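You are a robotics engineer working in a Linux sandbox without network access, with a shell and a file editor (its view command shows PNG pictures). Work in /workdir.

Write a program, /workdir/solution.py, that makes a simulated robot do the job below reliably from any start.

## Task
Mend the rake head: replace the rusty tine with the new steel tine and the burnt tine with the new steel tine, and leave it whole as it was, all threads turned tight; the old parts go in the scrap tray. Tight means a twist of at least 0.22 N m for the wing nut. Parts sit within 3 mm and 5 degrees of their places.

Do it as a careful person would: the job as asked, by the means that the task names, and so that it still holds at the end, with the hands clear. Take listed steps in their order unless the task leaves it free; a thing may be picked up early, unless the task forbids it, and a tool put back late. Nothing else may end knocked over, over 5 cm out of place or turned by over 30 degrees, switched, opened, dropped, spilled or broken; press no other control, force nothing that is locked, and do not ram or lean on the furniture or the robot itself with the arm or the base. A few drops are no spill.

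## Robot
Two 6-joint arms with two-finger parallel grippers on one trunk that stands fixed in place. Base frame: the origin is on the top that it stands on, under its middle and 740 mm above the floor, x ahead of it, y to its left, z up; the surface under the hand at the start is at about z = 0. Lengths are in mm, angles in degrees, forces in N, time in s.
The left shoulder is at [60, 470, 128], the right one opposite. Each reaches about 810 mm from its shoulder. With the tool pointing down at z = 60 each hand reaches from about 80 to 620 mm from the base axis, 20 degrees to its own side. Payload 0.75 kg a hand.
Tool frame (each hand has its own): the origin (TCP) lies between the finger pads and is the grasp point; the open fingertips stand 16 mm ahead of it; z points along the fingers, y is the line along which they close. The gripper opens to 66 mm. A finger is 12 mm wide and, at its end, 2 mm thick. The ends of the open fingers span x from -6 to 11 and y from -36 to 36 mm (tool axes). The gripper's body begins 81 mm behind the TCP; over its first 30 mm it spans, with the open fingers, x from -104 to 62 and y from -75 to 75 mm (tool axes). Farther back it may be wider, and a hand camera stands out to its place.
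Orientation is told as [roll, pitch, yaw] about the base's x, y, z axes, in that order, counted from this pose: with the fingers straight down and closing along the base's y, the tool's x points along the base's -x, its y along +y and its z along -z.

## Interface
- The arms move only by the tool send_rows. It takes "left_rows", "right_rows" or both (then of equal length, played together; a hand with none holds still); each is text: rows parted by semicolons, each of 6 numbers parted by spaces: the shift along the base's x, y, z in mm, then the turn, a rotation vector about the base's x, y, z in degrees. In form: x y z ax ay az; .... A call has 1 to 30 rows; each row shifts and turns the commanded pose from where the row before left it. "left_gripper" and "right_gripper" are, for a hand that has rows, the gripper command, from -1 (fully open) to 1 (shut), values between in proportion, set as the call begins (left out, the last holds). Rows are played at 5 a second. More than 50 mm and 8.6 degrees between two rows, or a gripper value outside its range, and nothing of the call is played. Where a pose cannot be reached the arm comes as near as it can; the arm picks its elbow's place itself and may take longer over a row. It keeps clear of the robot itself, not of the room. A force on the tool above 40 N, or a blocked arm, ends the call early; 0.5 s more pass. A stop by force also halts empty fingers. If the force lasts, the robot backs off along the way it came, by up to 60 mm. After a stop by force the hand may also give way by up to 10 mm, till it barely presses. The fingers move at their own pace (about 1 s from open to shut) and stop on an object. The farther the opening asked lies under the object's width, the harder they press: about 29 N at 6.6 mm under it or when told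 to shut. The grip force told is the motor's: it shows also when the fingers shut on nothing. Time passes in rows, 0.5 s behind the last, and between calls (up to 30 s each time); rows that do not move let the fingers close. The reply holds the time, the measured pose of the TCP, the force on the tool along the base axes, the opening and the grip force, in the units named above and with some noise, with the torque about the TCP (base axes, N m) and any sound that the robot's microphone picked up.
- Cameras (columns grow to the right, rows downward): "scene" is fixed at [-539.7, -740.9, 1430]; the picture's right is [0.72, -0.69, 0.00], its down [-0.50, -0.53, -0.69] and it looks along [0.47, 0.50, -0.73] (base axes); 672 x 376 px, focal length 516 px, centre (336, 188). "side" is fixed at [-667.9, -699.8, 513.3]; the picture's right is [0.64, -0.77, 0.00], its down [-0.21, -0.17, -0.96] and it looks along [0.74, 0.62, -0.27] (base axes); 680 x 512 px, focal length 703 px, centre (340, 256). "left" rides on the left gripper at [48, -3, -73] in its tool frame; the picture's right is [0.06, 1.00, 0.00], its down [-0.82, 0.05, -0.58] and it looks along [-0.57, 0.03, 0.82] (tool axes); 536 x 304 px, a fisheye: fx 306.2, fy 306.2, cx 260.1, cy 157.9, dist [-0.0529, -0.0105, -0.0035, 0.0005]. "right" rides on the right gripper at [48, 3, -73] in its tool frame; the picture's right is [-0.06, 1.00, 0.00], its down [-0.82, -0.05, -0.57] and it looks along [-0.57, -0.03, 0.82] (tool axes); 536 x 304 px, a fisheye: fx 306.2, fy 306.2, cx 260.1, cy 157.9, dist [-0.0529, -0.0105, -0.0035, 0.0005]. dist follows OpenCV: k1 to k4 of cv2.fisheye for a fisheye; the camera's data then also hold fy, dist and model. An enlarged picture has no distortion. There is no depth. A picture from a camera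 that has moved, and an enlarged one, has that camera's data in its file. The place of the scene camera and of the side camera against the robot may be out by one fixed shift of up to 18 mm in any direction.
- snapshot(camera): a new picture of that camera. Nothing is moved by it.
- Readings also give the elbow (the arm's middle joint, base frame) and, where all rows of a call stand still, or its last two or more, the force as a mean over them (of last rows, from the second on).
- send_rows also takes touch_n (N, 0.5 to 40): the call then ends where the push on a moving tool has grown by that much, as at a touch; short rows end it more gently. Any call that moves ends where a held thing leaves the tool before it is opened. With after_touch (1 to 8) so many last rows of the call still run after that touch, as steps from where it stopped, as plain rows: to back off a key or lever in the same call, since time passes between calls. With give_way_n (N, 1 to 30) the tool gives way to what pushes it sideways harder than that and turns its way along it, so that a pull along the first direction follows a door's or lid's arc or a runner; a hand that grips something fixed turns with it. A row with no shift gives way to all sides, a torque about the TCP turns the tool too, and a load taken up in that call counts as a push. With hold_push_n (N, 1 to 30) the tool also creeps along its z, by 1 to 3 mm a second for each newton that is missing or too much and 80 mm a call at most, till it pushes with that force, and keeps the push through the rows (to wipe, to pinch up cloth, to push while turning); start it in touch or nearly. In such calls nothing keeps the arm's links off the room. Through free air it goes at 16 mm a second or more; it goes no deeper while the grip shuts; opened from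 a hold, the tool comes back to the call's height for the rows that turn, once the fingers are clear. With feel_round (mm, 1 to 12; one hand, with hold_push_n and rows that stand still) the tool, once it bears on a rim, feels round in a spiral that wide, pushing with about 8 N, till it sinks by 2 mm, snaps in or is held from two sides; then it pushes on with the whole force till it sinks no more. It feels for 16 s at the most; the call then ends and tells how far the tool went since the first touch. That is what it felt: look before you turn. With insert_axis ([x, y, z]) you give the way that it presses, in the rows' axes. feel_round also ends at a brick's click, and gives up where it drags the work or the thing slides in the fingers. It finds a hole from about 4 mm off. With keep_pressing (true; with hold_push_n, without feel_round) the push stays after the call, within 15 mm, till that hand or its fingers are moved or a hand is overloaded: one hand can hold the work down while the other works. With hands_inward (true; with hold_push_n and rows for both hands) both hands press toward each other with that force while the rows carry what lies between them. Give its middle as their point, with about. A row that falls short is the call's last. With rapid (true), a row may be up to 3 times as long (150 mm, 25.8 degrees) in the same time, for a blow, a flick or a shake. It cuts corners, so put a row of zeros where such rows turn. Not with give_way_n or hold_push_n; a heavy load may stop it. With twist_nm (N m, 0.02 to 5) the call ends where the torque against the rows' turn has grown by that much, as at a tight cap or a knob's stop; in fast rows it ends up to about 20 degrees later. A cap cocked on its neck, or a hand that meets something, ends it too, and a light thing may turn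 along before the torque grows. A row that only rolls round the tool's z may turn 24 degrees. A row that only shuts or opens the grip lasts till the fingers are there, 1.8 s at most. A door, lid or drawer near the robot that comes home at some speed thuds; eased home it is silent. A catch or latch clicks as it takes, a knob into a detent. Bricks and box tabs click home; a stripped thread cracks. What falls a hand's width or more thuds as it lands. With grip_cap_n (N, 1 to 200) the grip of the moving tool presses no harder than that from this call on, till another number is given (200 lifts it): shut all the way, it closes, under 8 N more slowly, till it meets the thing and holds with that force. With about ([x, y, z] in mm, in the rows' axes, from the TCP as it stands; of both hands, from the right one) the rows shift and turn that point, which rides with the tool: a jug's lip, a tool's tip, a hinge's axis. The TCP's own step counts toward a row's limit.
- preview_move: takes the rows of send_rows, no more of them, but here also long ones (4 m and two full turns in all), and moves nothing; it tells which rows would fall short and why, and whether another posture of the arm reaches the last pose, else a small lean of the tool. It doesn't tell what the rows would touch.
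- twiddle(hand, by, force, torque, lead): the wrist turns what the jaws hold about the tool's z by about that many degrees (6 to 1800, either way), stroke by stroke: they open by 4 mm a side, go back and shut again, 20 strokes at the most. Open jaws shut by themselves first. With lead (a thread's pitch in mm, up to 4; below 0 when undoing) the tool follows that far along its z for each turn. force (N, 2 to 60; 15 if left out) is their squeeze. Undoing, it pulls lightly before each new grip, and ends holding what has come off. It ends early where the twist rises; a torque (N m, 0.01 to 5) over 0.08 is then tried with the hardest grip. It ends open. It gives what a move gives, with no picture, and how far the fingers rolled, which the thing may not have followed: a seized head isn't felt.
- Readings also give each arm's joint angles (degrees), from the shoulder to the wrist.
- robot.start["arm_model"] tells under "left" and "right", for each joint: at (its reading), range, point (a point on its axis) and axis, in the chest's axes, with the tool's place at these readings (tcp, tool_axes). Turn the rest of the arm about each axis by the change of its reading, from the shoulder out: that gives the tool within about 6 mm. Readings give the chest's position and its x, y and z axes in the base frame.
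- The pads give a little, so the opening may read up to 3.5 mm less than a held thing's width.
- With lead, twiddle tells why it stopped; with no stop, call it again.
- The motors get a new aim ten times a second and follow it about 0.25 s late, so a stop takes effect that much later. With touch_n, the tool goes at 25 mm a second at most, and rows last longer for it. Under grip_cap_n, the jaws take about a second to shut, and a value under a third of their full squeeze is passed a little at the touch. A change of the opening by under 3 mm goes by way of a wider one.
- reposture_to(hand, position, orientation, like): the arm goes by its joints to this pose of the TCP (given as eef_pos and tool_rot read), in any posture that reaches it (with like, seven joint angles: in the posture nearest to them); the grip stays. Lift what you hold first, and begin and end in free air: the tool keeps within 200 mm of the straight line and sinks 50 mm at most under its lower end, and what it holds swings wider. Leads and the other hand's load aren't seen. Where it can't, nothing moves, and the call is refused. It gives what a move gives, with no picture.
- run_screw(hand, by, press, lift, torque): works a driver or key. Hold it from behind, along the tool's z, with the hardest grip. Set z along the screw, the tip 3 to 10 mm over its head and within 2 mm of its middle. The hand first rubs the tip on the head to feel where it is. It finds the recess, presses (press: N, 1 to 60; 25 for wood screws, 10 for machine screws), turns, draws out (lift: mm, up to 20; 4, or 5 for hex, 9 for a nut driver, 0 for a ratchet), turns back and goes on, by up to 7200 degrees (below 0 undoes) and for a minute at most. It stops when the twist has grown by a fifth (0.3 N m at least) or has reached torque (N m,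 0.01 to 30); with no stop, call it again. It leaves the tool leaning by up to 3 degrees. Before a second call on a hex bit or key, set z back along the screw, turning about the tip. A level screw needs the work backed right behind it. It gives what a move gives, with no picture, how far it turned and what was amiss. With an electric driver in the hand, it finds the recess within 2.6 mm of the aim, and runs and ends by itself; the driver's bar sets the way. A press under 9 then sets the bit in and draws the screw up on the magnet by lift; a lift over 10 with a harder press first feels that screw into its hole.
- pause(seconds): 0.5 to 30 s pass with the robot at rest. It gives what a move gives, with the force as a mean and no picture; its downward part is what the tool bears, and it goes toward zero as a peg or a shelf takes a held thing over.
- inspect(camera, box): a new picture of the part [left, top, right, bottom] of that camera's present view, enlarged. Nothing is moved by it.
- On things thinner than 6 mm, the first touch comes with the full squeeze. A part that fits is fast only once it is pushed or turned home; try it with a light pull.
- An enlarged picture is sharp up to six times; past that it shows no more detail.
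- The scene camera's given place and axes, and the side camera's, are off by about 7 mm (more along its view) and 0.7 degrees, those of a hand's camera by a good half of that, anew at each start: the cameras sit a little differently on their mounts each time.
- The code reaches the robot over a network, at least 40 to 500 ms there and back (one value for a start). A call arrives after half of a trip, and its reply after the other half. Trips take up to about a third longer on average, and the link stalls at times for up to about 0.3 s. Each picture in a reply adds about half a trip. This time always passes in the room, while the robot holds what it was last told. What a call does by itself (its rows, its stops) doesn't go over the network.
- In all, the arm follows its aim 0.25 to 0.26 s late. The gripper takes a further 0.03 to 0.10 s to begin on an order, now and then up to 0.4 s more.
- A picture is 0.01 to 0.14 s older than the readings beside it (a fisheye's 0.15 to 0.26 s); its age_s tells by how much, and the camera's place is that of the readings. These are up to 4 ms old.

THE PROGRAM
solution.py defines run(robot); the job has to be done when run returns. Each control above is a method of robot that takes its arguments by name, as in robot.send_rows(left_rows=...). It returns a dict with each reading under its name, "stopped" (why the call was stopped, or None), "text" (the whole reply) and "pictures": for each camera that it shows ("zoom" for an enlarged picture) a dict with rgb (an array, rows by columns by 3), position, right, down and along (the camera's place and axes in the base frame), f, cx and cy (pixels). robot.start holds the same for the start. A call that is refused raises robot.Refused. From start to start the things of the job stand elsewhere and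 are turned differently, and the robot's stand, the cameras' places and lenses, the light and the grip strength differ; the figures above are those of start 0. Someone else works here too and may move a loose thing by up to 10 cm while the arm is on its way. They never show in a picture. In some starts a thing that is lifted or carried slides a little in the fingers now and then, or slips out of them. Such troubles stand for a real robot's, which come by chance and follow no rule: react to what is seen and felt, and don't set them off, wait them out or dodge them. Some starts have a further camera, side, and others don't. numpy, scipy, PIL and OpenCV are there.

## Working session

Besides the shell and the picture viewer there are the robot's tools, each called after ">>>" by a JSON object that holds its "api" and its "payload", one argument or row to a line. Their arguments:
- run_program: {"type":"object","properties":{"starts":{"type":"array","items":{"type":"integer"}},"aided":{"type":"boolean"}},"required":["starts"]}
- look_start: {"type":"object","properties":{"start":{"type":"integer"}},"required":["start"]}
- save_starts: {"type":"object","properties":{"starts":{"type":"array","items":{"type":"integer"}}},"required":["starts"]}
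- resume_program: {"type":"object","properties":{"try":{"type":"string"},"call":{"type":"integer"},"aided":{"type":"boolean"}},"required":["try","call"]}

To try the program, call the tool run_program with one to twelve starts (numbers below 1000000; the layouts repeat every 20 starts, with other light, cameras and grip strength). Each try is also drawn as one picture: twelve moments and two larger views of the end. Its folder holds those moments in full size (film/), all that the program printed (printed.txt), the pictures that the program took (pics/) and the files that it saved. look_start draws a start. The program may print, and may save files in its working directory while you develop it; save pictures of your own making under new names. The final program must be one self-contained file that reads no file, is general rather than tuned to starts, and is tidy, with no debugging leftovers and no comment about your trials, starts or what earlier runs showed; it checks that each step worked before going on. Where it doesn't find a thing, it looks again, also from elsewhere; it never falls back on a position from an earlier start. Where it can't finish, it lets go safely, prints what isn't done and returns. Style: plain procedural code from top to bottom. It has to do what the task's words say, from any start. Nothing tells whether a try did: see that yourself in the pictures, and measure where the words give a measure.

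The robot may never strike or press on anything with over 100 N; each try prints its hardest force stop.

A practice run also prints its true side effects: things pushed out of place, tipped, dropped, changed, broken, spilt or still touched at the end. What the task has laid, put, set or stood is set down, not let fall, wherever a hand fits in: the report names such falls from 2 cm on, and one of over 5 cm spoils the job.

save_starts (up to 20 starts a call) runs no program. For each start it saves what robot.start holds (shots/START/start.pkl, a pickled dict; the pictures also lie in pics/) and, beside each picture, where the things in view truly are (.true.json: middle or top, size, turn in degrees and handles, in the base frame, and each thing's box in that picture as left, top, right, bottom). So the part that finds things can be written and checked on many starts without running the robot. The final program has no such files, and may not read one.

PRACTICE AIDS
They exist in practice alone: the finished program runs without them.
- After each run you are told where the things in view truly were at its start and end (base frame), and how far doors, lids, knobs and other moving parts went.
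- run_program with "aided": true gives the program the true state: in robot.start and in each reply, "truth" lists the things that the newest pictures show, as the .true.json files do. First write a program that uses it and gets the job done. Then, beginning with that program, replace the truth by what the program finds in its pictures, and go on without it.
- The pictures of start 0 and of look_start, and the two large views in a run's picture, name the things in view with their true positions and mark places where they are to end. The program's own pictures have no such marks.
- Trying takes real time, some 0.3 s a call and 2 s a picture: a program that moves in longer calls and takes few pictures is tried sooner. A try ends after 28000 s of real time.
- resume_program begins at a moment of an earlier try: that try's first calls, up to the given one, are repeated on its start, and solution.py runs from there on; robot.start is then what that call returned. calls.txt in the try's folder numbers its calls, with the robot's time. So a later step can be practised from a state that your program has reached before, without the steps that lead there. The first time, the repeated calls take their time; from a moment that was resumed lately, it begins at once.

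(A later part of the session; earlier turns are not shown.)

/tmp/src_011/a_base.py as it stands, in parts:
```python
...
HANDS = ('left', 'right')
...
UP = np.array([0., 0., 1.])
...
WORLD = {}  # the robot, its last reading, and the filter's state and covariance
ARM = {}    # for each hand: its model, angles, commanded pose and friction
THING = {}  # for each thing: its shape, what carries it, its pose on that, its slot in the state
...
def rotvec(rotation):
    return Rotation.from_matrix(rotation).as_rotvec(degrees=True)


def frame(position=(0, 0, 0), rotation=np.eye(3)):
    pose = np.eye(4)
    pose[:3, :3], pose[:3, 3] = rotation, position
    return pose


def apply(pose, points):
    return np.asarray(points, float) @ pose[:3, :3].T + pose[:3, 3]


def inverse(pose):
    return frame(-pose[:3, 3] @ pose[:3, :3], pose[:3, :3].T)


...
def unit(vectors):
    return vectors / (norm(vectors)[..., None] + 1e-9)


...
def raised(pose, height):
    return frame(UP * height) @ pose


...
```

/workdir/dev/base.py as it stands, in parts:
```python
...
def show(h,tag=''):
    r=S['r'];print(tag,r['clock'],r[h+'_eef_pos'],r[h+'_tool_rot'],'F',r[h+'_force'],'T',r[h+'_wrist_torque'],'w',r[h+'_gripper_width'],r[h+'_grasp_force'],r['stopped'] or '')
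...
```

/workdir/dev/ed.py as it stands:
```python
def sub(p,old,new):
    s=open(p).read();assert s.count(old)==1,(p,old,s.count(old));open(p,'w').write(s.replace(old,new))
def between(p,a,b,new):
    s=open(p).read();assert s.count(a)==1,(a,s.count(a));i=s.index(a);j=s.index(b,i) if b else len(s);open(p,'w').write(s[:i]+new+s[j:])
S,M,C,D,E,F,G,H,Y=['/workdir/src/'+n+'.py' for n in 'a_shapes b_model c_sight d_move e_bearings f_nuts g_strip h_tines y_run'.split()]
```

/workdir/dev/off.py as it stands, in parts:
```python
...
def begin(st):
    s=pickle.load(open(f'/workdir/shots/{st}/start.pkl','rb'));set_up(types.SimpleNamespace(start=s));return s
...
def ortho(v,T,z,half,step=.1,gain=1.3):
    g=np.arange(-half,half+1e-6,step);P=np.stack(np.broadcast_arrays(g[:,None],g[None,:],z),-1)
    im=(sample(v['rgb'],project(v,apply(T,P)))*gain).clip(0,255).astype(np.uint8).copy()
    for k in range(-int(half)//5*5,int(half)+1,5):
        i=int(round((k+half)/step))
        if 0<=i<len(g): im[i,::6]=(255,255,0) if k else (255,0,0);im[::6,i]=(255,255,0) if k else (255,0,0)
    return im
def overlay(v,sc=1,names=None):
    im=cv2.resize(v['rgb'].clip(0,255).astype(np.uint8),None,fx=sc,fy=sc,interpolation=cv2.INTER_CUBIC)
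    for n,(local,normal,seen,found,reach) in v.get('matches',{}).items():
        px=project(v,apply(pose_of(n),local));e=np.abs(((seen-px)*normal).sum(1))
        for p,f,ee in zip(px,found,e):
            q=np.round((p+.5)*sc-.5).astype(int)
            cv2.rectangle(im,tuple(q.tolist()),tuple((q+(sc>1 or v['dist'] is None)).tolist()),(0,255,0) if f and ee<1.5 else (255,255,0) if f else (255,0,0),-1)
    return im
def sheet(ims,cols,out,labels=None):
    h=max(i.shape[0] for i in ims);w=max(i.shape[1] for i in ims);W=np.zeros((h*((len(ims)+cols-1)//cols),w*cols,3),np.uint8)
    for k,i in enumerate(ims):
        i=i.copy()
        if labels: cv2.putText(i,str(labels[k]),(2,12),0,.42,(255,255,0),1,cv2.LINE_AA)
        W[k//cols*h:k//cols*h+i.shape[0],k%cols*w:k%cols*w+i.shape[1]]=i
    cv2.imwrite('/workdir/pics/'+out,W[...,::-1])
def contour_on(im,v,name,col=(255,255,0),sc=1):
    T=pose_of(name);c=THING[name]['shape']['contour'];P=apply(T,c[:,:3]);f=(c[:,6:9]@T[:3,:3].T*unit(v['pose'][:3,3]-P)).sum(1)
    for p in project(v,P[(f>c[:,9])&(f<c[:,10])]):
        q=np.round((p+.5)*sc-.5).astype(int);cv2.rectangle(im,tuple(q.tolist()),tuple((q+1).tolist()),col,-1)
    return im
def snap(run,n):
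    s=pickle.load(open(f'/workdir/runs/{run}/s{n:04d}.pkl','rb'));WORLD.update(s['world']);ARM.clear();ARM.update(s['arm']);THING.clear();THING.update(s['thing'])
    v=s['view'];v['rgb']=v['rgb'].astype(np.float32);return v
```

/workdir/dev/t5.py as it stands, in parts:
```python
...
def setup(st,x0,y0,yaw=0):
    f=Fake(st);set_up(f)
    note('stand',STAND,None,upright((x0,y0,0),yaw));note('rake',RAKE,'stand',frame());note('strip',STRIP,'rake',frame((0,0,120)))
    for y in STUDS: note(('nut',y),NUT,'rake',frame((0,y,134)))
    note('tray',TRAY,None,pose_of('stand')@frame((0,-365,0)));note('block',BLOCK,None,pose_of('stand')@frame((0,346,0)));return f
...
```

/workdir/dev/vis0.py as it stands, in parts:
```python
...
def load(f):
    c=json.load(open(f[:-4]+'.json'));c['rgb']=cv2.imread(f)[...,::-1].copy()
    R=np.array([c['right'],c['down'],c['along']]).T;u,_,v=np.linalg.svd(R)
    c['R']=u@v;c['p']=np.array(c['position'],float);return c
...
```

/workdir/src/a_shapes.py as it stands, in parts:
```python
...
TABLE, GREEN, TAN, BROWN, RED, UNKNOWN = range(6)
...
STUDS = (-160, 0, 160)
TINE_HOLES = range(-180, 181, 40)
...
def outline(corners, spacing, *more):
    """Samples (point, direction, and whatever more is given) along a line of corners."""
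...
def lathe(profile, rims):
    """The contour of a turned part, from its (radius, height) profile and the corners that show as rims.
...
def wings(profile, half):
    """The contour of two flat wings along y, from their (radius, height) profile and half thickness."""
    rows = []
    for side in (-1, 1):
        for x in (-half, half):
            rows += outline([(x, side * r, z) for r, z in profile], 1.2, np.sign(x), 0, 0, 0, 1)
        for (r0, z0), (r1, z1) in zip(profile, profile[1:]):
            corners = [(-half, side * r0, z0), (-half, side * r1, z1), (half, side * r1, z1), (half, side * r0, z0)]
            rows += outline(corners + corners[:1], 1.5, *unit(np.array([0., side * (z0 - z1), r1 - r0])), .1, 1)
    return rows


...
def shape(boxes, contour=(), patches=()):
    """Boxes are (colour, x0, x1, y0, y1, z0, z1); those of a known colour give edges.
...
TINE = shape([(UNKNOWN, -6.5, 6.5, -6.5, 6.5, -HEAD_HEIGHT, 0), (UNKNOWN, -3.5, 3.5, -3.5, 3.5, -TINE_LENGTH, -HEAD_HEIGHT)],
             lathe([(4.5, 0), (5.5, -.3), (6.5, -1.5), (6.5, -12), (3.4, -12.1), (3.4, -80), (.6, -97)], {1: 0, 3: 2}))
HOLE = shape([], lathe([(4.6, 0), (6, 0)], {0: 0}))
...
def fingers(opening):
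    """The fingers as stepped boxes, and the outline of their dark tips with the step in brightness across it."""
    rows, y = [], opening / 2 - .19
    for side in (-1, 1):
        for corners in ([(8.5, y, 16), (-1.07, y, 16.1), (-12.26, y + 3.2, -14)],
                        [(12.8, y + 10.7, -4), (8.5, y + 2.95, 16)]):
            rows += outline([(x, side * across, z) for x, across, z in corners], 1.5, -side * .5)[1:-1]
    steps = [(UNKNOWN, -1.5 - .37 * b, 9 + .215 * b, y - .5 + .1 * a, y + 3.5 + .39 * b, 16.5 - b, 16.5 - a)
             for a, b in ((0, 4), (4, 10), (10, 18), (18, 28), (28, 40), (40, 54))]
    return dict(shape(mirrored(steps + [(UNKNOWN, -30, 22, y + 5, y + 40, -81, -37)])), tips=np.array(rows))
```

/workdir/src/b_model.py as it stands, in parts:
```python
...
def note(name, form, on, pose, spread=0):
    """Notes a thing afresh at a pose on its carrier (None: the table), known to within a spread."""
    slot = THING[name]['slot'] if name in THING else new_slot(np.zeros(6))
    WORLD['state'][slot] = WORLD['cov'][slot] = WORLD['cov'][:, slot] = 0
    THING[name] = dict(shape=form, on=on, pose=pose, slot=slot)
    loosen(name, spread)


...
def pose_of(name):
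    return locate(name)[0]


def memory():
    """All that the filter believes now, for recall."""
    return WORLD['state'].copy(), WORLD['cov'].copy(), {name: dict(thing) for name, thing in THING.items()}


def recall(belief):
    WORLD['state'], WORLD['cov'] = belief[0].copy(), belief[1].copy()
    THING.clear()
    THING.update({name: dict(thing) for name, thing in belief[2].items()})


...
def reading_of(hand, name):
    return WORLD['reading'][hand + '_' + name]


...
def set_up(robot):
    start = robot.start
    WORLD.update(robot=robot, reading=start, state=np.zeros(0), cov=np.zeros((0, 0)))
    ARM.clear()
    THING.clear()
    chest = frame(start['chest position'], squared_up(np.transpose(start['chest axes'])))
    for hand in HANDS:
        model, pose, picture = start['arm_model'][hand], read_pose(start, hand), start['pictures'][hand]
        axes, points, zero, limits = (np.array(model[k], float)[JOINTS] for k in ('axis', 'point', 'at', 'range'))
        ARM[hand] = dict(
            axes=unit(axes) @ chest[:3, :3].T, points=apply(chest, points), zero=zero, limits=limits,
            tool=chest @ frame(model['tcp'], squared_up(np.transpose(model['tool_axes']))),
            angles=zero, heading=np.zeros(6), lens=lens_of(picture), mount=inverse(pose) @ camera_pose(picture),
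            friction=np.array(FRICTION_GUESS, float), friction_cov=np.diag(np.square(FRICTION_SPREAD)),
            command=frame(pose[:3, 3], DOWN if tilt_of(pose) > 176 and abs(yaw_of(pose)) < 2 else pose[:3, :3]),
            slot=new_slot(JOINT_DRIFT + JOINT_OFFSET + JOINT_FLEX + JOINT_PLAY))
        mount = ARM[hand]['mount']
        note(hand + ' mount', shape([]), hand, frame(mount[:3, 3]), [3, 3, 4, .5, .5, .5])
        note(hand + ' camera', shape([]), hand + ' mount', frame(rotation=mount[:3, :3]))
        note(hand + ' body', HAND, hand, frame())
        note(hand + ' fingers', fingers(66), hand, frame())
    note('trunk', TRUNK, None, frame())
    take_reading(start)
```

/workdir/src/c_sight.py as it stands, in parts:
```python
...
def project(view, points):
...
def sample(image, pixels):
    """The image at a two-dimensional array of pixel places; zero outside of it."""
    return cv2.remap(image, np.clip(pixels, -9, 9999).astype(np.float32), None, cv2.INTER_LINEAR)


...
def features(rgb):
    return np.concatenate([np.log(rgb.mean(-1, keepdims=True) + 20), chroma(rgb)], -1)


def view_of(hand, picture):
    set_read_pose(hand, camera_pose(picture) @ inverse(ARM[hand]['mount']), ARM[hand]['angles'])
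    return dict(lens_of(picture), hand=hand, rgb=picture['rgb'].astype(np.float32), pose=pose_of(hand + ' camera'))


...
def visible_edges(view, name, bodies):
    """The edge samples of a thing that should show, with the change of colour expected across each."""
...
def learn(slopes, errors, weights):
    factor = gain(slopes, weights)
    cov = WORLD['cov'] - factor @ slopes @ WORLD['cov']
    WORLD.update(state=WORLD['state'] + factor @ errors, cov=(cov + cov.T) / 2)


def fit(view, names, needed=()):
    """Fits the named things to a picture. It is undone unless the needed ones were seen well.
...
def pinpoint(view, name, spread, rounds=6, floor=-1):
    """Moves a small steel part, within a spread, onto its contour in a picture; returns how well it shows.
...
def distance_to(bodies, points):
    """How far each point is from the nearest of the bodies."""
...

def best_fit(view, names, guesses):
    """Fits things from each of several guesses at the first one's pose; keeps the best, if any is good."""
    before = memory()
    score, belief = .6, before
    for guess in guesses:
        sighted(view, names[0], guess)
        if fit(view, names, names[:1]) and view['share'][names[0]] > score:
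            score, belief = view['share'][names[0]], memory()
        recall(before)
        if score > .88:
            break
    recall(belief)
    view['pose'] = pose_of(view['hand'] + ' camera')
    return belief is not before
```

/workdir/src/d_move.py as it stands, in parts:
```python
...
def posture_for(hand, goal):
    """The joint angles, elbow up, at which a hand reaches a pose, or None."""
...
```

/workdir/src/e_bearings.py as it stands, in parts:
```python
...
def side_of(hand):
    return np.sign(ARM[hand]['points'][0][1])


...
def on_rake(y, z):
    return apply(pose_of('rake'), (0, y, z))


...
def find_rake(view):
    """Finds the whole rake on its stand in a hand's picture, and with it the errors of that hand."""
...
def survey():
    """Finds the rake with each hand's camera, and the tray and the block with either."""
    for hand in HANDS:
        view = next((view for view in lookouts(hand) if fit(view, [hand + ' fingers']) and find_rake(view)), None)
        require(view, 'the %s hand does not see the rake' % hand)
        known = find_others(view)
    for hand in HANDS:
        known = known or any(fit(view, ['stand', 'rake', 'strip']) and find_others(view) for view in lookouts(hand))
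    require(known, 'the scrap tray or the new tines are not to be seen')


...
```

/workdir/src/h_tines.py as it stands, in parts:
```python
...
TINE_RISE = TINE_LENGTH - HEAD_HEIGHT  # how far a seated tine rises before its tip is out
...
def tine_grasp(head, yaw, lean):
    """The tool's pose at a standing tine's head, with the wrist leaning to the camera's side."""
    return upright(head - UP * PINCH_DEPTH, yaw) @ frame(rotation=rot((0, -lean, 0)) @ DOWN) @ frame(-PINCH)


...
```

View /workdir/pics/a.png

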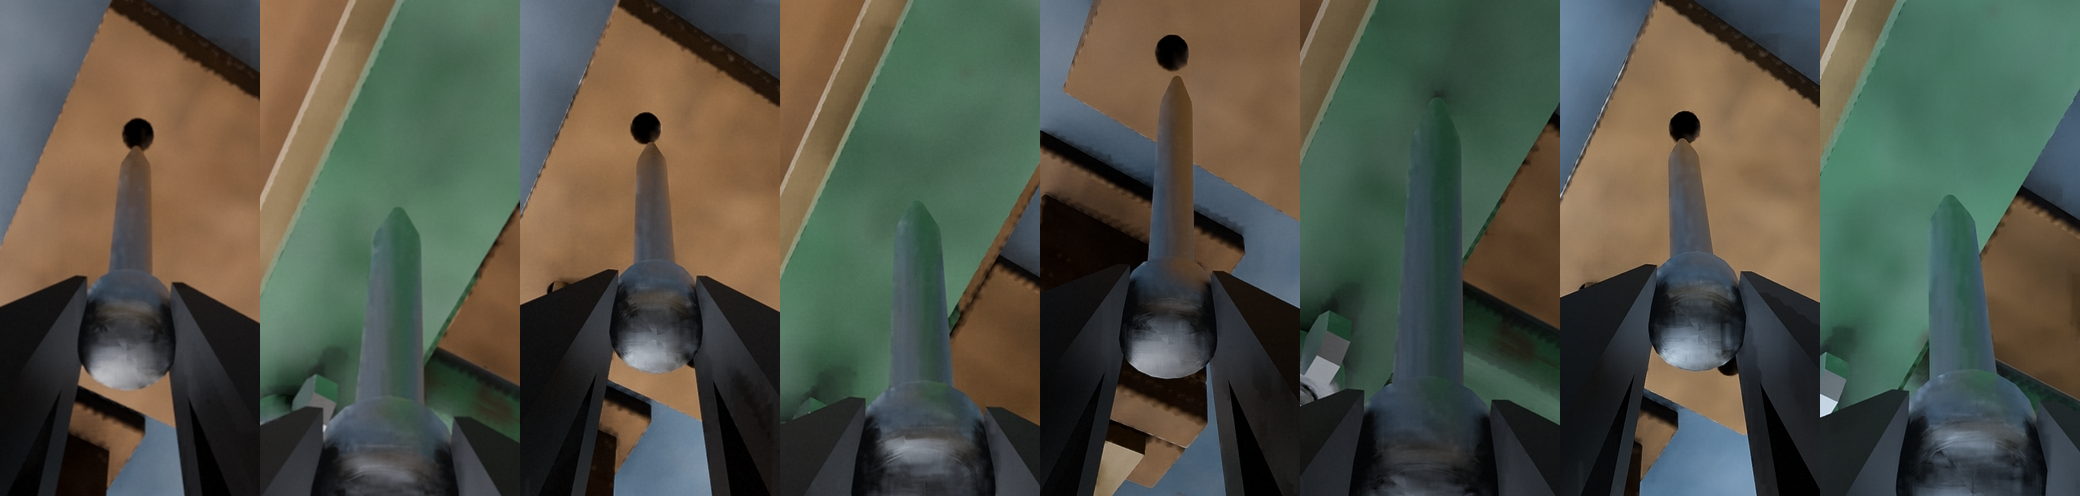

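```bash
cd /workdir/dev; python3 - <<'EOF'
from off import *
import off
# side view of rake tines under the beam: orthographic in plane X=0 of rake
ims=[]
for st,n in ((20,28),(21,23),(27,22),(26,26)):
    v=snap('012_start%d'%st,n);fit(v,['stand','rake','strip'])
    T=pose_of('rake')
    ys=[y for y in TINE_HOLES if (project(v,apply(T,(0,y,40)))<v['size']-5).all() and (project(v,apply(T,(0,y,40)))>5).all()]
    y=min(ys,key=lambda y:abs(on_rake(y,0)[1]-v['pose'][1,3]))
    P=on_rake(y,50);d=unit((v['pose'][:3,3]-P)*[1,1,0]);a=np.cross(UP,d)
    F=frame(P,np.column_stack([-UP,a,np.cross(-UP,a)]))
    ims.append(ortho(v,F,0,35,.15)[:,130:340])
v=snap('012_start24',26);im=v['rgb'].clip(0,255).astype(np.uint8).copy()
sheet(ims,4,'a.png')
EOF
```

```text
(no output)
```

View /workdir/pics/a.png

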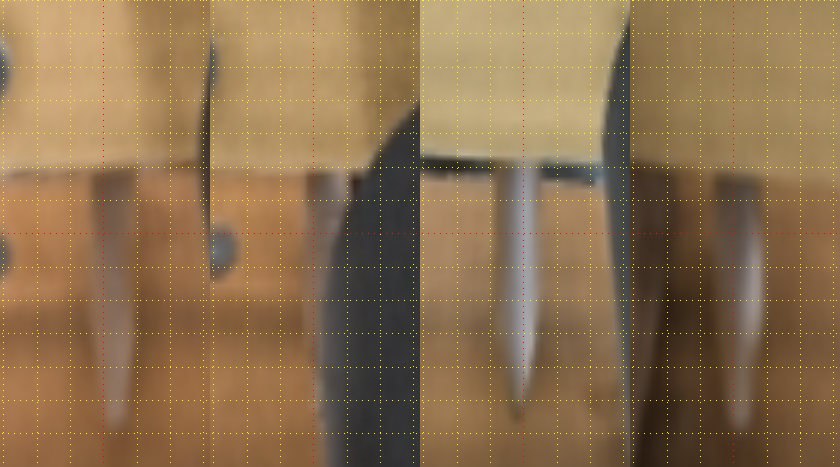

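```bash
cd /workdir/dev; python3 - <<'EOF'
from off import *
import off
def mk(b):
    return shape([(UNKNOWN, -6.5, 6.5, -6.5, 6.5, -12, 0), (UNKNOWN, -3.5, 3.5, -3.5, 3.5, -97, -12)],
      lathe([(6.5-b,0),(6.5,-b),(6.5,-12)],{0:0,2:1})+lathe([(3.5,-22),(3.5,-81),(1.2,-97)],{2:1}))
ims=[]
for b in (0.3,1,2):
  out=[]
  for st in (20,21,22,23,24,25,26,27,28,29):
    R='012_start%d'%st;L=pickle.load(open(f'/workdir/runs/{R}/log.pkl','rb'))
    n=[e['n'] for e in L if e['name']=='inspect'][0]
    snap(R,n-1);P0=THING['new tine']['pose'];v=snap(R,n)
    note('new tine',mk(b),'left',P0)
    s=pinpoint(v,'new tine',[1,.5,1.5,1,1.5,0],7);P=THING['new tine']['pose']
    out.append((s,*(P[:3,3]-P0[:3,3]),*rotvec(P[:3,:3]@P0[:3,:3].T)[:2]))
    if b==1: ims.append(contour_on(v['rgb'].clip(0,255).astype(np.uint8).copy(),v,'new tine')[60:440,170:370])
  print(b,np.mean(out,0),np.std(out,0))
  if b==1: print(np.array(out))
sheet(ims,10,'a.png')
EOF
```

```text
0.3 [ 0.57 -1.28  0.21  1.32  0.33 -0.18] [0.04 0.51 0.1  1.14 0.59 0.93]
1 [ 0.56 -1.23  0.23 -0.25  0.36  0.04] [0.04 0.71 0.1  0.97 0.57 1.01]
[[ 0.56 -1.08  0.15  0.87 -0.61 -0.32]
 [ 0.58 -0.45  0.32  0.28  0.83  0.27]
 [ 0.56 -0.99  0.28 -1.65  0.66 -0.25]
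 [ 0.49 -2.43  0.07 -1.75  0.28  0.73]
 [ 0.65 -1.06  0.17 -0.54 -0.01 -0.64]
 [ 0.57 -1.56  0.24  0.79  0.14 -0.16]
 [ 0.58 -1.15  0.25 -1.21  0.51 -0.95]
 [ 0.58 -0.3   0.19  0.96  1.3  -0.19]
 [ 0.52 -2.52  0.17 -0.37 -0.39  2.73]
 [ 0.54 -0.74  0.45  0.16  0.9  -0.83]]
2 [ 0.52 -1.52  0.1  -1.12  0.25  0.35] [0.04 0.95 0.14 1.67 0.63 0.82]
```

View /workdir/pics/a.png

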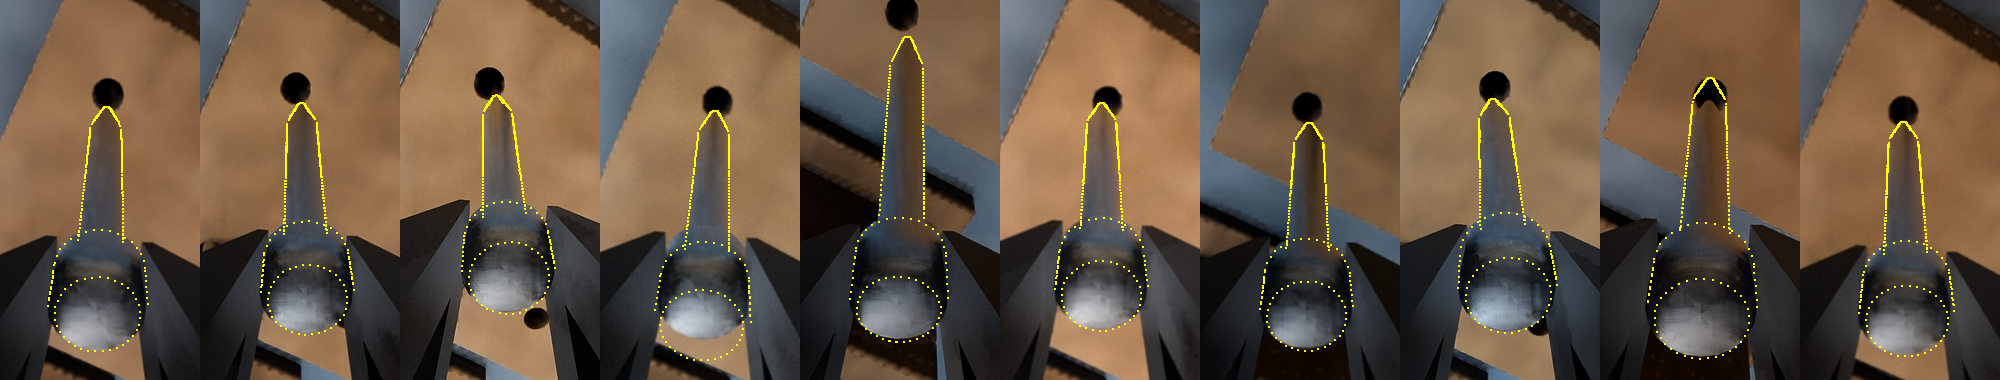

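```bash
cd /workdir/dev; grep -E "fit view" ../runs/012_start31/trace.txt | cut -c1-170; for s in 20 21 22 23 24 25 26 27 28 29 34; do echo -n "$s: "; grep -E "fit view" ../runs/012_start$s/trace.txt | grep -o "left fingers [0-9.]*" | cut -c14- | tr '\n' ' '; echo; done; python3 - <<'EOF'
from off import *
R='/workdir/runs/012_start31/'
ims=[cv2.imread(R+'v%04d.jpg'%n)[...,::-1] for n in (2,7,9,12)]
sheet([cv2.resize(i,None,fx=.8,fy=.8,interpolation=cv2.INTER_AREA) for i in ims],2,'a.png',[2,7,9,12])
for st in (20,21,22,23,24,25,26,27,28,29,31,34):
    L=sorted(glob.glob(f'/workdir/runs/012_start{st}/s0*.pkl'));o=[]
    for f in (L[1],L[3],L[-1]):
        snap(f'012_start{st}',int(f[-8:-4]));o.append(WORLD['state'][THING['left mount']['slot']])
    print(st,*o)
EOF
```

```text
   2  fit view2 True [0. 0. 0. 0. 0. 0.] left fingers 0.47
   2  fit view2 True [ 33.35 -40.94 -43.75  -4.36  -3.01  -0.5 ] stand 0.63 rake 0.13 strip 0.81
   2  fit view2 False [0. 0. 0. 0. 0. 0.] stand 0.27 rake 0.68 strip 0.17
   2  fit view2 True [ 23.93  -4.48 -15.79   2.24  -4.81  -1.26] stand 0.86 rake 1.00 strip 0.92
   2  fit view2 False [0. 0. 0. 0. 0. 0.] stand 0.27 rake 0.16 strip 0.00
   2  fit view2 True [ 29.07  -2.14 -16.42   2.57  -4.95  -2.3 ] stand 0.92 rake 1.00 strip 0.92
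   2  fit view2 True [-1.73  4.17  3.65  0.25 -0.23  1.49] block 0.95
   4  fit view4 True [0. 0. 0. 0. 0. 0.] right fingers 0.72
   4  fit view4 True [-8.03  0.51 -0.11 -0.99  2.53 -1.98] stand 0.99 rake 0.97 strip 0.90
   7  fit view7 True [-12.61   1.47  -3.33   0.07   0.18   3.01] stand 0.75 rake 0.90 strip 0.73 block 0.96 left fingers 0.47
   9  fit view9 True [ 0.59 -0.08  7.24 -0.27 -0.03 -0.93] stand 0.49 rake 0.58 strip 0.42 block 0.75 left fingers 0.49
  12  fit view12 True [-0.95 -0.86 -0.21 -0.03 -0.21  0.37] stand 0.44 rake 0.64 strip 0.27 block 0.72 left fingers 0.49
20: 0.82 1.00 0.87 0.99 1.00 
21: 0.97 1.00 0.91 0.97 1.00 
22: 0.67 0.68 0.56 0.94 1.00 
23: 0.74 0.82 0.83 0.97 1.00 
24: 1.00 0.91 0.78 0.71 1.00 
25: 0.79 0.82 0.92 1.00 1.00 
26: 0.85 1.00 0.71 0.74 1.00 
27: 0.97 0.88 0.91 1.00 1.00 
28: 0.96 0.87 0.85 0.78 1.00 
29: 0.74 0.97 0.86 0.99 1.00 
34: 1.00 0.99 0.79 0.72 
20 [-0.21  1.03  4.23 -0.48 -0.16 -0.34] [-0.01  0.95  4.49 -0.56 -0.33 -0.34] [ 0.11  0.95  4.66 -0.56 -0.39 -0.38]
21 [ 1.81 -0.91 -2.84 -0.3   0.09 -0.37] [ 2.22 -0.99 -2.54 -0.33 -0.23 -0.42] [ 2.05 -0.71 -2.82 -0.18 -0.02 -0.38]
22 [-0.83 -1.45 -2.38 -0.1  -0.19  0.15] [-0.99 -1.56 -2.6  -0.26 -0.11  0.22] [-1.87 -2.52 -6.99 -0.4  -0.09 -0.35]
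23 [ 1.85  6.73  1.86 -0.01  0.06  1.44] [ 2.05  7.35  2.54  0.01 -0.09  1.88] [ 2.08  3.9   0.03 -0.5  -0.06 -0.29]
24 [-0.41  0.49  1.22  0.04  0.02 -0.26] [-0.51  0.62  1.18  0.07  0.1  -0.2 ] [-0.25  0.25  0.95 -0.11  0.04 -0.36]
25 [ 2.4   3.6  -0.99  0.15 -0.3   2.21] [ 2.69  4.84 -0.56  0.5  -0.48  2.77] [ 2.13  1.21 -2.96  0.01 -0.3   0.48]
26 [ 4.    1.94 -4.03 -0.42  0.09 -0.04] [ 3.85  1.93 -3.98 -0.46  0.18 -0.04] [ 4.15  1.68 -3.71 -0.58  0.01 -0.13]
27 [-0.97 -2.1   2.51  0.09  0.15 -0.14] [-0.9  -2.19  2.52  0.    0.1  -0.14] [-1.01 -2.28  2.2   0.01  0.26 -0.25]
28 [-5.32  1.34 11.09 -0.33  0.04  0.35] [-5.52  1.2  11.03 -0.44  0.23  0.33] [-5.41  0.96 11.11 -0.53  0.14  0.17]
29 [3.72 2.91 1.83 0.28 0.15 1.35] [ 3.8   0.53  0.55  0.06 -0.15 -0.31] [ 3.45  0.36  0.43  0.04  0.15 -0.42]
31 [ -4.08  -0.74 -11.9    0.55   0.18   1.65] [ -4.05  -0.29 -11.64   0.71   0.12   1.87] [-5.37 -1.23 -6.2   0.72 -0.27  2.11]
34 [-2.3  -2.12  6.   -0.02 -0.06 -0.47] [-2.15 -1.9   6.08  0.07 -0.18 -0.41] [-2.22 -1.96  5.97  0.03 -0.07 -0.46]
```

View /workdir/pics/a.png

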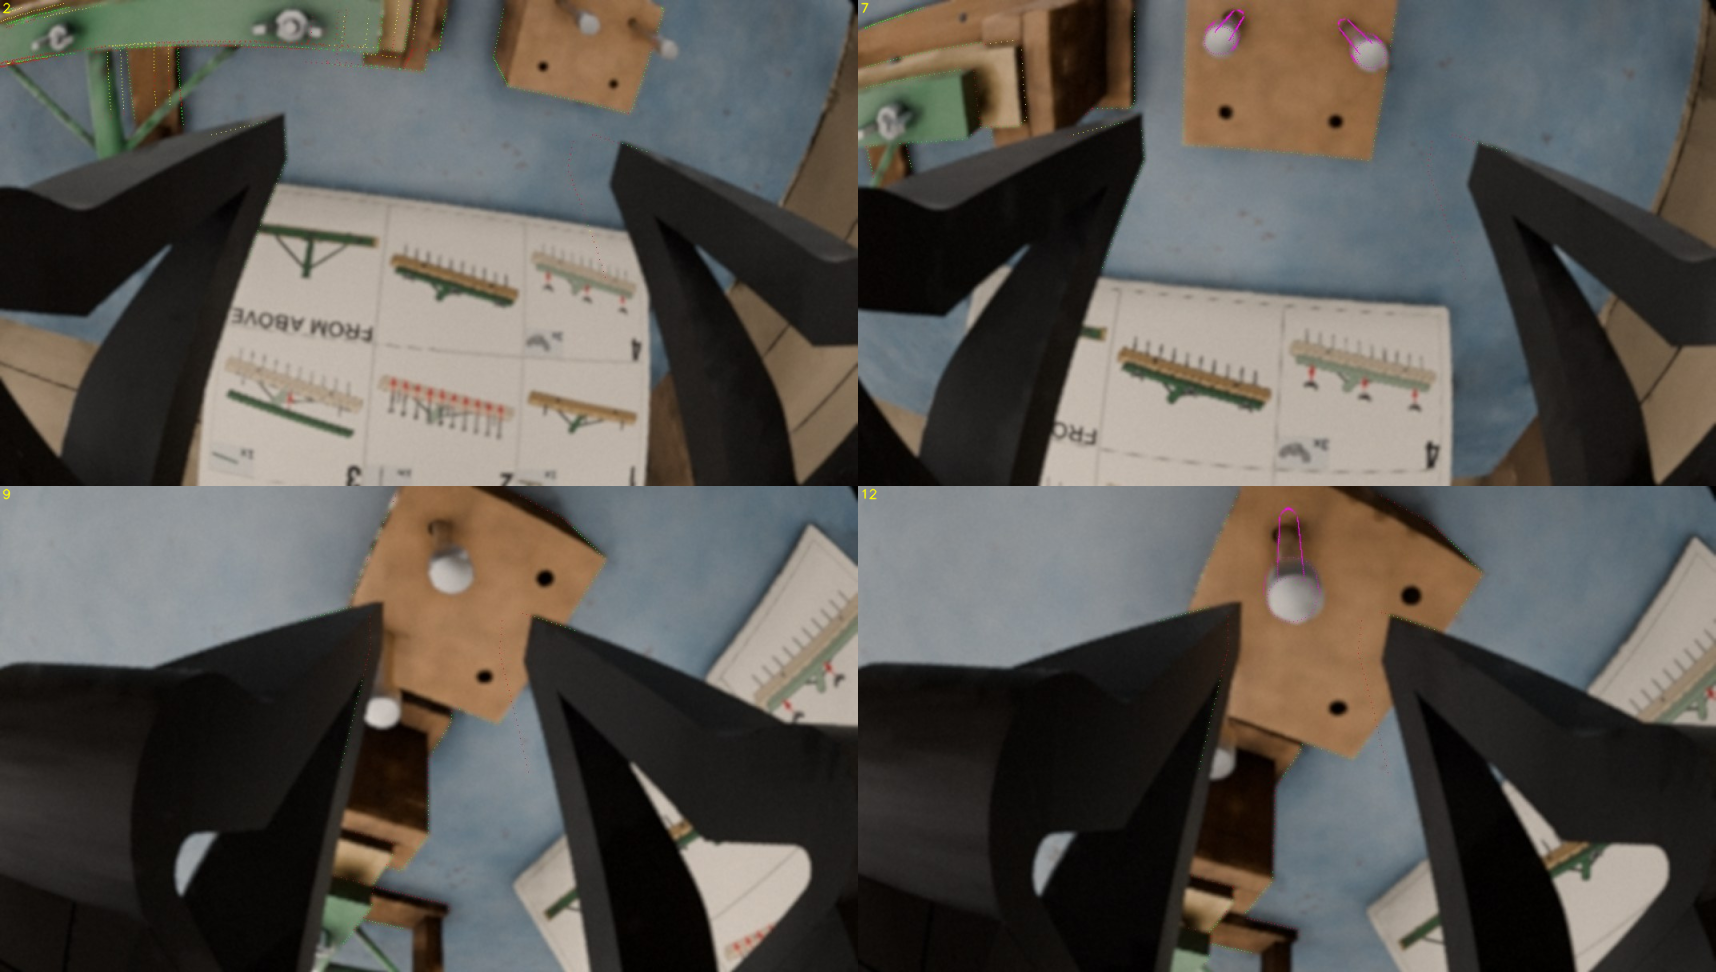

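```bash
cd /workdir/dev; python3 - <<'EOF'
from ed import *
sub(C,'''def best_fit(view, names, guesses):''','''def find_fingers(view):
    """Finds where a camera really sits on its hand, from the dark tips of the fingers; returns whether they show."""
    before, name, slot = memory(), view['hand'] + ' fingers', THING[view['hand'] + ' mount']['slot'][:3]
    local, _, _, normal, change = visible_edges(view, name, {})
    steps = np.arange(-10, 11.)
    shifts = np.stack(np.meshgrid(steps, steps, 2 * steps), -1).reshape(-1, 3) @ ARM[view['hand']]['mount'][:3, :3].T
    pixels = project(view, apply(pose_of(name), local - shifts[:, None]))
    level = features(cv2.GaussianBlur(view['rgb'], None, 1.5))[..., 0]
    rise = (sample(level, pixels + 3 * normal) - sample(level, pixels - 3 * normal)) / change[:, 0]
    learn(np.eye(len(WORLD['state']))[slot], shifts[np.tanh(rise).mean(1).argmax()], 1 / np.square([1., 1., 1.]))
    if fit(view, [name], [name]) and view['share'][name] > .75:
        return True
    recall(before)
    return False


def best_fit(view, names, guesses):''')
sub(E,"if fit(view, [hand + ' fingers']) and find_rake(view))","if find_fingers(view) and find_rake(view))")
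sub(M,"[3, 3, 4, .5, .5, .5]","[4, 4, 6, .5, .5, .5]")
EOF
python3 - <<'EOF'
from off import *
t=time.time()
for st in (20,21,22,23,24,25,26,27,28,29,31,34):
    o=[]
    for n in (2,4):
        v=snap(f'012_start{st}',n);h=v['hand'];note(h+' mount',shape([]),h,THING[h+' mount']['pose'],[4,4,6,.5,.5,.5]);v['pose']=pose_of(h+' camera')
        ok=find_fingers(v);o+=[h[0],ok,'%.2f'%v['share'][h+' fingers'],WORLD['state'][THING[h+' mount']['slot']]]
    print(st,*o)
print(time.time()-t)
o=[]
for st in range(20):
    s=begin(st)
    for h in HANDS:
        v=view_of(h,s['pictures'][h]);ok=find_fingers(v);o.append(round(v['share'][h+' fingers'],2))
print(np.array(o))
EOF
```

```text
20 l True 0.83 [-0.18  1.2   4.28 -0.38 -0.21 -0.33] r True 0.79 [-0.81  5.23 -2.58  0.45  0.18  0.8 ]
21 l True 0.97 [ 1.9  -0.7  -2.76 -0.2   0.03 -0.32] r True 1.00 [-1.16  2.29  3.05  0.05 -0.1   0.46]
22 l False 0.67 [0. 0. 0. 0. 0. 0.] r True 0.95 [ 2.47  4.03 -4.09  0.01  0.15  0.1 ]
23 l True 0.90 [ 1.91  4.25  0.24 -0.33 -0.09 -0.2 ] r True 1.00 [ 5.23  3.33  0.77  0.13 -0.02  0.25]
24 l True 1.00 [-0.27  0.46  1.32  0.02 -0.09 -0.26] r True 0.91 [-2.49  2.65  6.58  0.15  0.08  0.27]
25 l True 0.95 [ 2.03  0.62 -2.92 -0.21 -0.29  0.28] r True 0.82 [-6.86 -3.03  7.91 -0.47  0.15 -0.93]
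26 l True 0.83 [ 4.3   2.15 -3.84 -0.34 -0.12  0.03] r True 1.00 [ 1.32 -1.06  5.61  0.08  0.06  0.18]
27 l True 0.97 [-0.89 -2.09  2.59  0.09  0.08 -0.14] r True 0.97 [-2.42 -0.23  3.65 -0.07  0.01  0.15]
28 l True 0.96 [-5.33  1.26 11.08 -0.38  0.05  0.33] r True 0.97 [-0.44  2.87  0.96  0.43  0.3   0.4 ]
29 l True 0.87 [ 3.44  0.17  0.14 -0.04  0.13 -0.44] r True 0.99 [-2.83 -0.11  6.6   0.64 -0.06 -0.17]
31 l False 0.68 [0. 0. 0. 0. 0. 0.] r True 0.91 [-1.77  3.08  1.14 -0.19  0.13 -0.08]
34 l True 1.00 [-2.24 -2.08  6.05  0.01 -0.11 -0.46] r True 1.00 [ 7.57 -0.02 -3.65 -0.13  0.23  0.4 ]
5.55568265914917
[0.9  0.87 0.92 0.9  0.76 0.94 0.94 0.92 0.97 0.91 0.99 0.88 1.   0.96 0.99 0.95 0.97 0.94 0.92 0.87 0.97 0.9  1.   0.94 0.99 0.87 0.99 0.78 0.95 0.99 0.99 0.67 0.97 0.88 1.   0.78 0.99 0.9  1.
 0.9 ]
```

```bash
cd /workdir/dev; python3 - <<'EOF'
from off import *
import off
ims=[]
off.__dict__['recall']=lambda b:None
for st,n in ((22,2),(31,2),(20,4),(25,4)):
    v=snap(f'012_start{st}',n);h=v['hand'];note(h+' mount',shape([]),h,THING[h+' mount']['pose'],[4,4,6,.5,.5,.5]);v['pose']=pose_of(h+' camera')
    ok=find_fingers(v);print(WORLD['state'][THING[h+' mount']['slot']])
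    v['rgb']=v['rgb']*1.5
    im=overlay(v,4);T=pose_of(h)
    for s in (-1,1):
        c=(project(v,apply(T,(3,36*s,8)))*4).astype(int);ims.append(im[max(0,c[1]-170):c[1]+270,c[0]-170:c[0]+170])
sheet(ims,4,'a.png')
EOF
```

```text
[-1.01 -1.23 -2.78 -0.05 -0.09  0.28]
[-7.84 -6.05  7.41  0.56 -0.47 -0.07]
[-0.81  5.23 -2.58  0.45  0.18  0.8 ]
[-6.86 -3.03  7.91 -0.47  0.15 -0.93]
```

View /workdir/pics/a.png

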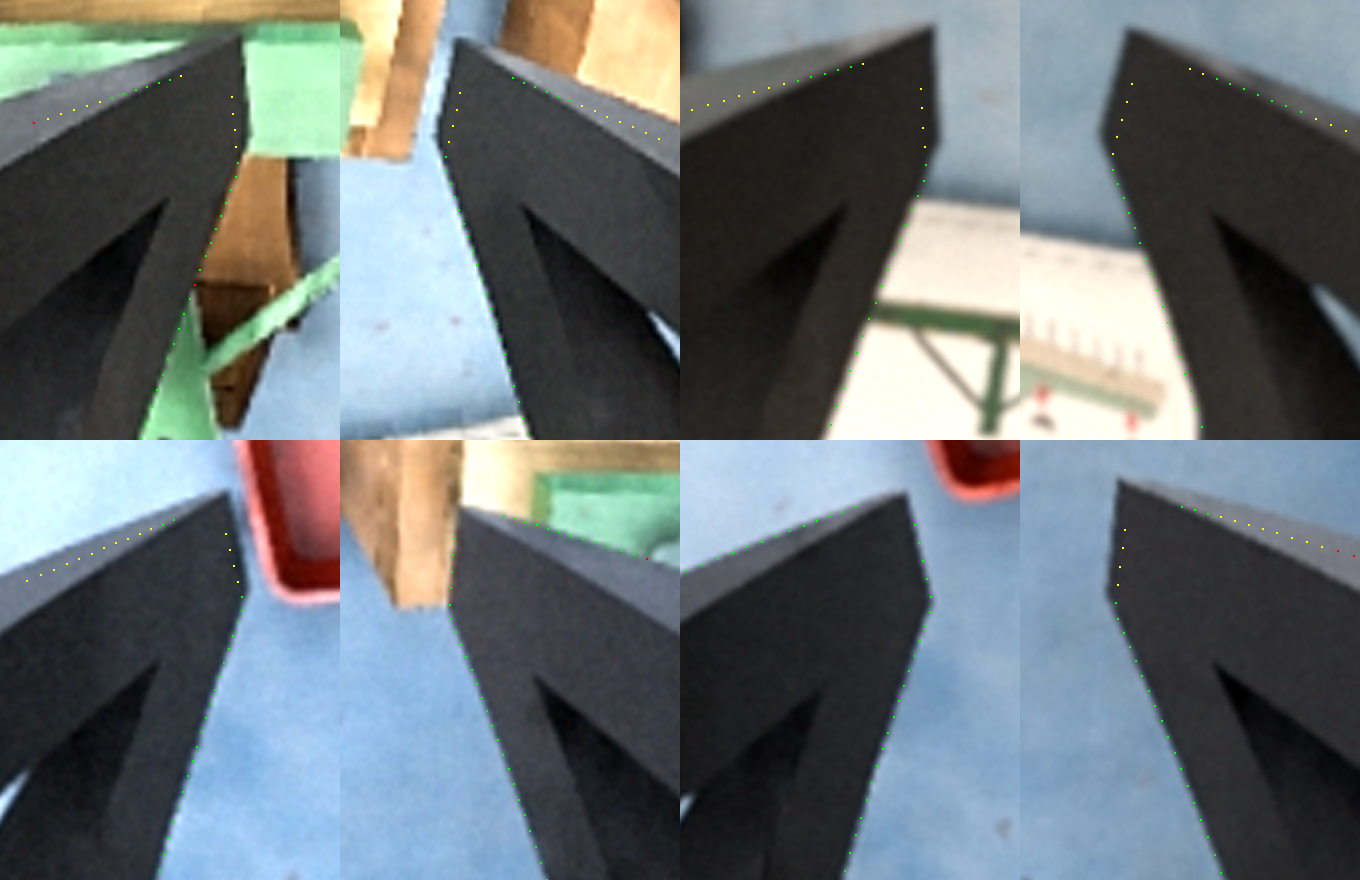

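```bash
cd /workdir/dev; python3 - <<'EOF'
from ed import *
between(S,"    for side in (-1, 1):\n        for corners in ([(8.5, y, 16)","    steps = [","""    for side in (-1, 1):
        for corners, spacing in (([(7.5, y, 16), (0, y, 16.1)], .5), ([(-1.8, y + .2, 14.1), (-12.26, y + 3.2, -14)], 2),
                                 ([(12.8, y + 10.7, -4), (9, y + 3.85, 13.7)], 2)):
            rows += outline([(x, side * across, z) for x, across, z in corners], spacing, -side * .5)
""")
sub(C,"""    steps = np.arange(-10, 11.)
    shifts = np.stack(np.meshgrid(steps, steps, 2 * steps), -1).reshape(-1, 3) @ ARM[view['hand']]['mount'][:3, :3].T
""","""    grid = np.meshgrid(np.arange(-11, 11, .7), np.arange(-11, 11, .7), np.arange(-20, 20, 1.5))
    shifts = np.stack(grid, -1).reshape(-1, 3) @ ARM[view['hand']]['mount'][:3, :3].T
""")
sub(C,"None, 1.5))[..., 0]","None, 1))[..., 0]")
sub(C,"pixels + 3 * normal) - sample(level, pixels - 3 * normal)","pixels + 2 * normal) - sample(level, pixels - 2 * normal)")
sub(C,"1 / np.square([1., 1., 1.]))","np.full(3, 2.))")
EOF
cat > t9.py <<'EOF'
from off import *
t=time.time()
for st in (20,21,22,23,24,25,26,27,28,29,31,34):
    o=[]
    for n in (2,4):
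        v=snap(f'012_start{st}',n);h=v['hand'];THING[h+' fingers']['shape']=fingers(reading_of(h,'gripper_width'));note(h+' mount',shape([]),h,THING[h+' mount']['pose'],[4,4,6,.5,.5,.5]);v['pose']=pose_of(h+' camera')
        ok=find_fingers(v);o+=[h[0],ok,'%.2f'%v['share'][h+' fingers'],WORLD['state'][THING[h+' mount']['slot']]]
    print(st,*o)
print(time.time()-t)
o=[]
for st in range(20):
    s=begin(st)
    for h in HANDS:
        v=view_of(h,s['pictures'][h]);ok=find_fingers(v);o.append(round(v['share'][h+' fingers'],2))
print(np.array(o))
EOF
python3 t9.py
```

```text
20 l True 0.86 [-0.13  1.47  4.18 -0.33 -0.2  -0.16] r True 0.99 [-0.61  3.61 -4.08  0.37  0.02 -0.44]
21 l True 0.99 [ 1.89 -0.5  -2.8  -0.13  0.04 -0.26] r True 1.00 [-1.26  2.09  2.91 -0.03  0.    0.4 ]
22 l True 0.91 [-2.02 -2.32 -7.24 -0.29  0.01 -0.31] r True 0.94 [ 2.51  3.9  -4.12 -0.02  0.14  0.04]
23 l True 0.93 [ 1.79  4.4   0.12 -0.29  0.01 -0.13] r True 1.00 [5.19 3.14 0.73 0.08 0.02 0.18]
24 l True 1.00 [-0.32  0.57  1.27  0.05 -0.05 -0.22] r True 0.95 [-2.54  2.6   6.53  0.16  0.11  0.22]
25 l True 0.96 [ 1.79  0.67 -3.14 -0.2  -0.11  0.3 ] r True 0.89 [-7.03 -1.15  6.8  -0.14 -0.01  0.32]
26 l True 0.91 [ 4.2   2.28 -3.99 -0.29 -0.05  0.07] r True 1.00 [ 1.31 -1.09  5.46  0.08  0.09  0.16]
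27 l True 0.99 [-0.88 -2.09  2.58  0.08  0.08 -0.13] r True 0.99 [-2.42 -0.12  3.63 -0.    0.01  0.18]
28 l True 0.99 [-5.22  1.18 11.25 -0.42 -0.07  0.3 ] r True 1.00 [-0.43  2.61  0.95  0.34  0.3   0.31]
29 l True 0.82 [ 3.41  0.41  0.02  0.07  0.17 -0.36] r True 0.99 [-2.93 -0.09  6.53  0.67  0.02 -0.18]
31 l True 0.91 [-8.96 -7.09  3.48  0.29 -0.28 -0.62] r True 0.94 [-1.77  3.34  1.18 -0.05  0.12 -0.02]
34 l True 1.00 [-2.22 -2.02  6.05  0.02 -0.12 -0.43] r True 1.00 [ 7.63  0.08 -3.61 -0.07  0.18  0.41]
14.311946392059326
[0.94 0.92 0.96 0.94 0.96 0.94 0.96 0.94 0.99 0.94 1.   0.92 1.   0.96 1.   0.98 0.96 0.95 0.95 0.91 1.   0.92 1.   0.96 0.99 0.92 0.99 0.96 0.99 0.94 0.99 0.78 0.99 0.91 0.99 0.85 1.   0.95 1.
 0.91]
```

```bash
cd /workdir/dev; python3 - <<'EOF'
from ed import *
sub(C,"np.meshgrid(np.arange(-11, 11, .7), np.arange(-11, 11, .7), np.arange(-20, 20, 1.5))","np.meshgrid(np.arange(-14, 14, .8), np.arange(-14, 14, .8), np.arange(-24, 24, 2))")
sub(S,"lathe([(4.5, 0), (5.5, -.3), (6.5, -1.5), (6.5, -12), (3.4, -12.1), (3.4, -80), (.6, -97)], {1: 0, 3: 2}))",
 "lathe([(5.5, 0), (6.5, -1), (6.5, -12)], {0: 0, 2: 1}) + lathe([(3.5, -22), (3.5, -81), (1.2, -97)], {2: 1}))")
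EOF
python3 - <<'EOF'
from t5 import *
for st,x0,y0 in [(0,310,100),(4,310,0),(5,260,100),(6,260,50),(7,310,150),(11,260,0),(14,260,150)]:
    f=setup(st,x0,y0);studs=np.array([on_rake(s,z) for s in STUDS for z in range(108,149,2)]);print(x0,y0)
    for hand,y in (('left',-20),('right',-20),('left',-100),('right',-100)):
        o=[]
        for sl in (0,10,25,-10,-25):
            yaw=-90*side_of(hand)+sl*side_of(hand)
            for lean in range(0,50,2):
                poses=[tine_grasp(on_rake(y,120+r),yaw,lean) for r in (0,TINE_RISE+16)]
                if all(posture_for(hand,p) is not None for p in poses):break
            rooms=[min(distance_to([(inverse(raised(poses[0],h)),fingers(w)['boxes'])],studs).min() for h in (0,10,20))-4 for w in (12,28)]
            o.append('%d: lean %d room %.0f/%.0f'%(sl,lean,*rooms))
        print('  ',hand,y,' | '.join(o[:3]))
EOF
```

```text
310 100
   left -20 0: lean 0 room 6/13 | 10: lean 0 room 3/10 | 25: lean 0 room -1/5
   right -20 0: lean 26 room 9/14 | 10: lean 24 room 7/11 | 25: lean 24 room 5/7
   left -100 0: lean 6 room 35/38 | 10: lean 6 room 32/33 | 25: lean 6 room 29/29
   right -100 0: lean 6 room 36/39 | 10: lean 6 room 34/35 | 25: lean 6 room 29/29
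310 0
   left -20 0: lean 10 room 4/12 | 10: lean 10 room 1/8 | 25: lean 10 room -4/3
   right -20 0: lean 0 room 4/12 | 10: lean 0 room 1/8 | 25: lean 0 room -4/3
   left -100 0: lean 30 room 48/49 | 10: lean 28 room 47/47 | 25: lean 28 room 42/42
   right -100 0: lean 0 room 40/42 | 10: lean 0 room 38/38 | 25: lean 0 room 33/33
260 100
   left -20 0: lean 0 room 6/13 | 10: lean 0 room 3/10 | 25: lean 0 room -1/5
   right -20 0: lean 20 room 8/14 | 10: lean 18 room 5/11 | 25: lean 18 room 2/6
   left -100 0: lean 0 room 29/32 | 10: lean 0 room 26/27 | 25: lean 0 room 22/22
   right -100 0: lean 0 room 40/42 | 10: lean 0 room 38/38 | 25: lean 0 room 33/33
260 50
   left -20 0: lean 0 room 6/13 | 10: lean 0 room 3/10 | 25: lean 0 room -1/5
   right -20 0: lean 8 room 5/13 | 10: lean 6 room 1/9 | 25: lean 6 room -3/4
   left -100 0: lean 12 room 40/43 | 10: lean 12 room 39/39 | 25: lean 12 room 34/34
   right -100 0: lean 0 room 40/42 | 10: lean 0 room 38/38 | 25: lean 0 room 33/33
310 150
   left -20 0: lean 0 room 6/13 | 10: lean 0 room 3/10 | 25: lean 0 room -1/5
   right -20 0: lean 38 room 9/14 | 10: lean 36 room 8/11 | 25: lean 34 room 6/7
   left -100 0: lean 0 room 29/32 | 10: lean 0 room 26/27 | 25: lean 0 room 22/22
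   right -100 0: lean 18 room 26/30 | 10: lean 18 room 24/25 | 25: lean 16 room 21/21
260 0
   left -20 0: lean 4 room 5/12 | 10: lean 4 room 2/9 | 25: lean 4 room -2/4
   right -20 0: lean 0 room 4/12 | 10: lean 0 room 1/8 | 25: lean 0 room -4/3
   left -100 0: lean 24 room 48/49 | 10: lean 24 room 46/47 | 25: lean 24 room 42/42
   right -100 0: lean 0 room 40/42 | 10: lean 0 room 38/38 | 25: lean 0 room 33/33
260 150
   left -20 0: lean 0 room 6/13 | 10: lean 0 room 3/10 | 25: lean 0 room -1/5
   right -20 0: lean 32 room 9/14 | 10: lean 30 room 8/11 | 25: lean 30 room 6/7
   left -100 0: lean 0 room 29/32 | 10: lean 0 room 26/27 | 25: lean 0 room 22/22
   right -100 0: lean 12 room 31/35 | 10: lean 12 room 29/30 | 25: lean 12 room 24/24
```

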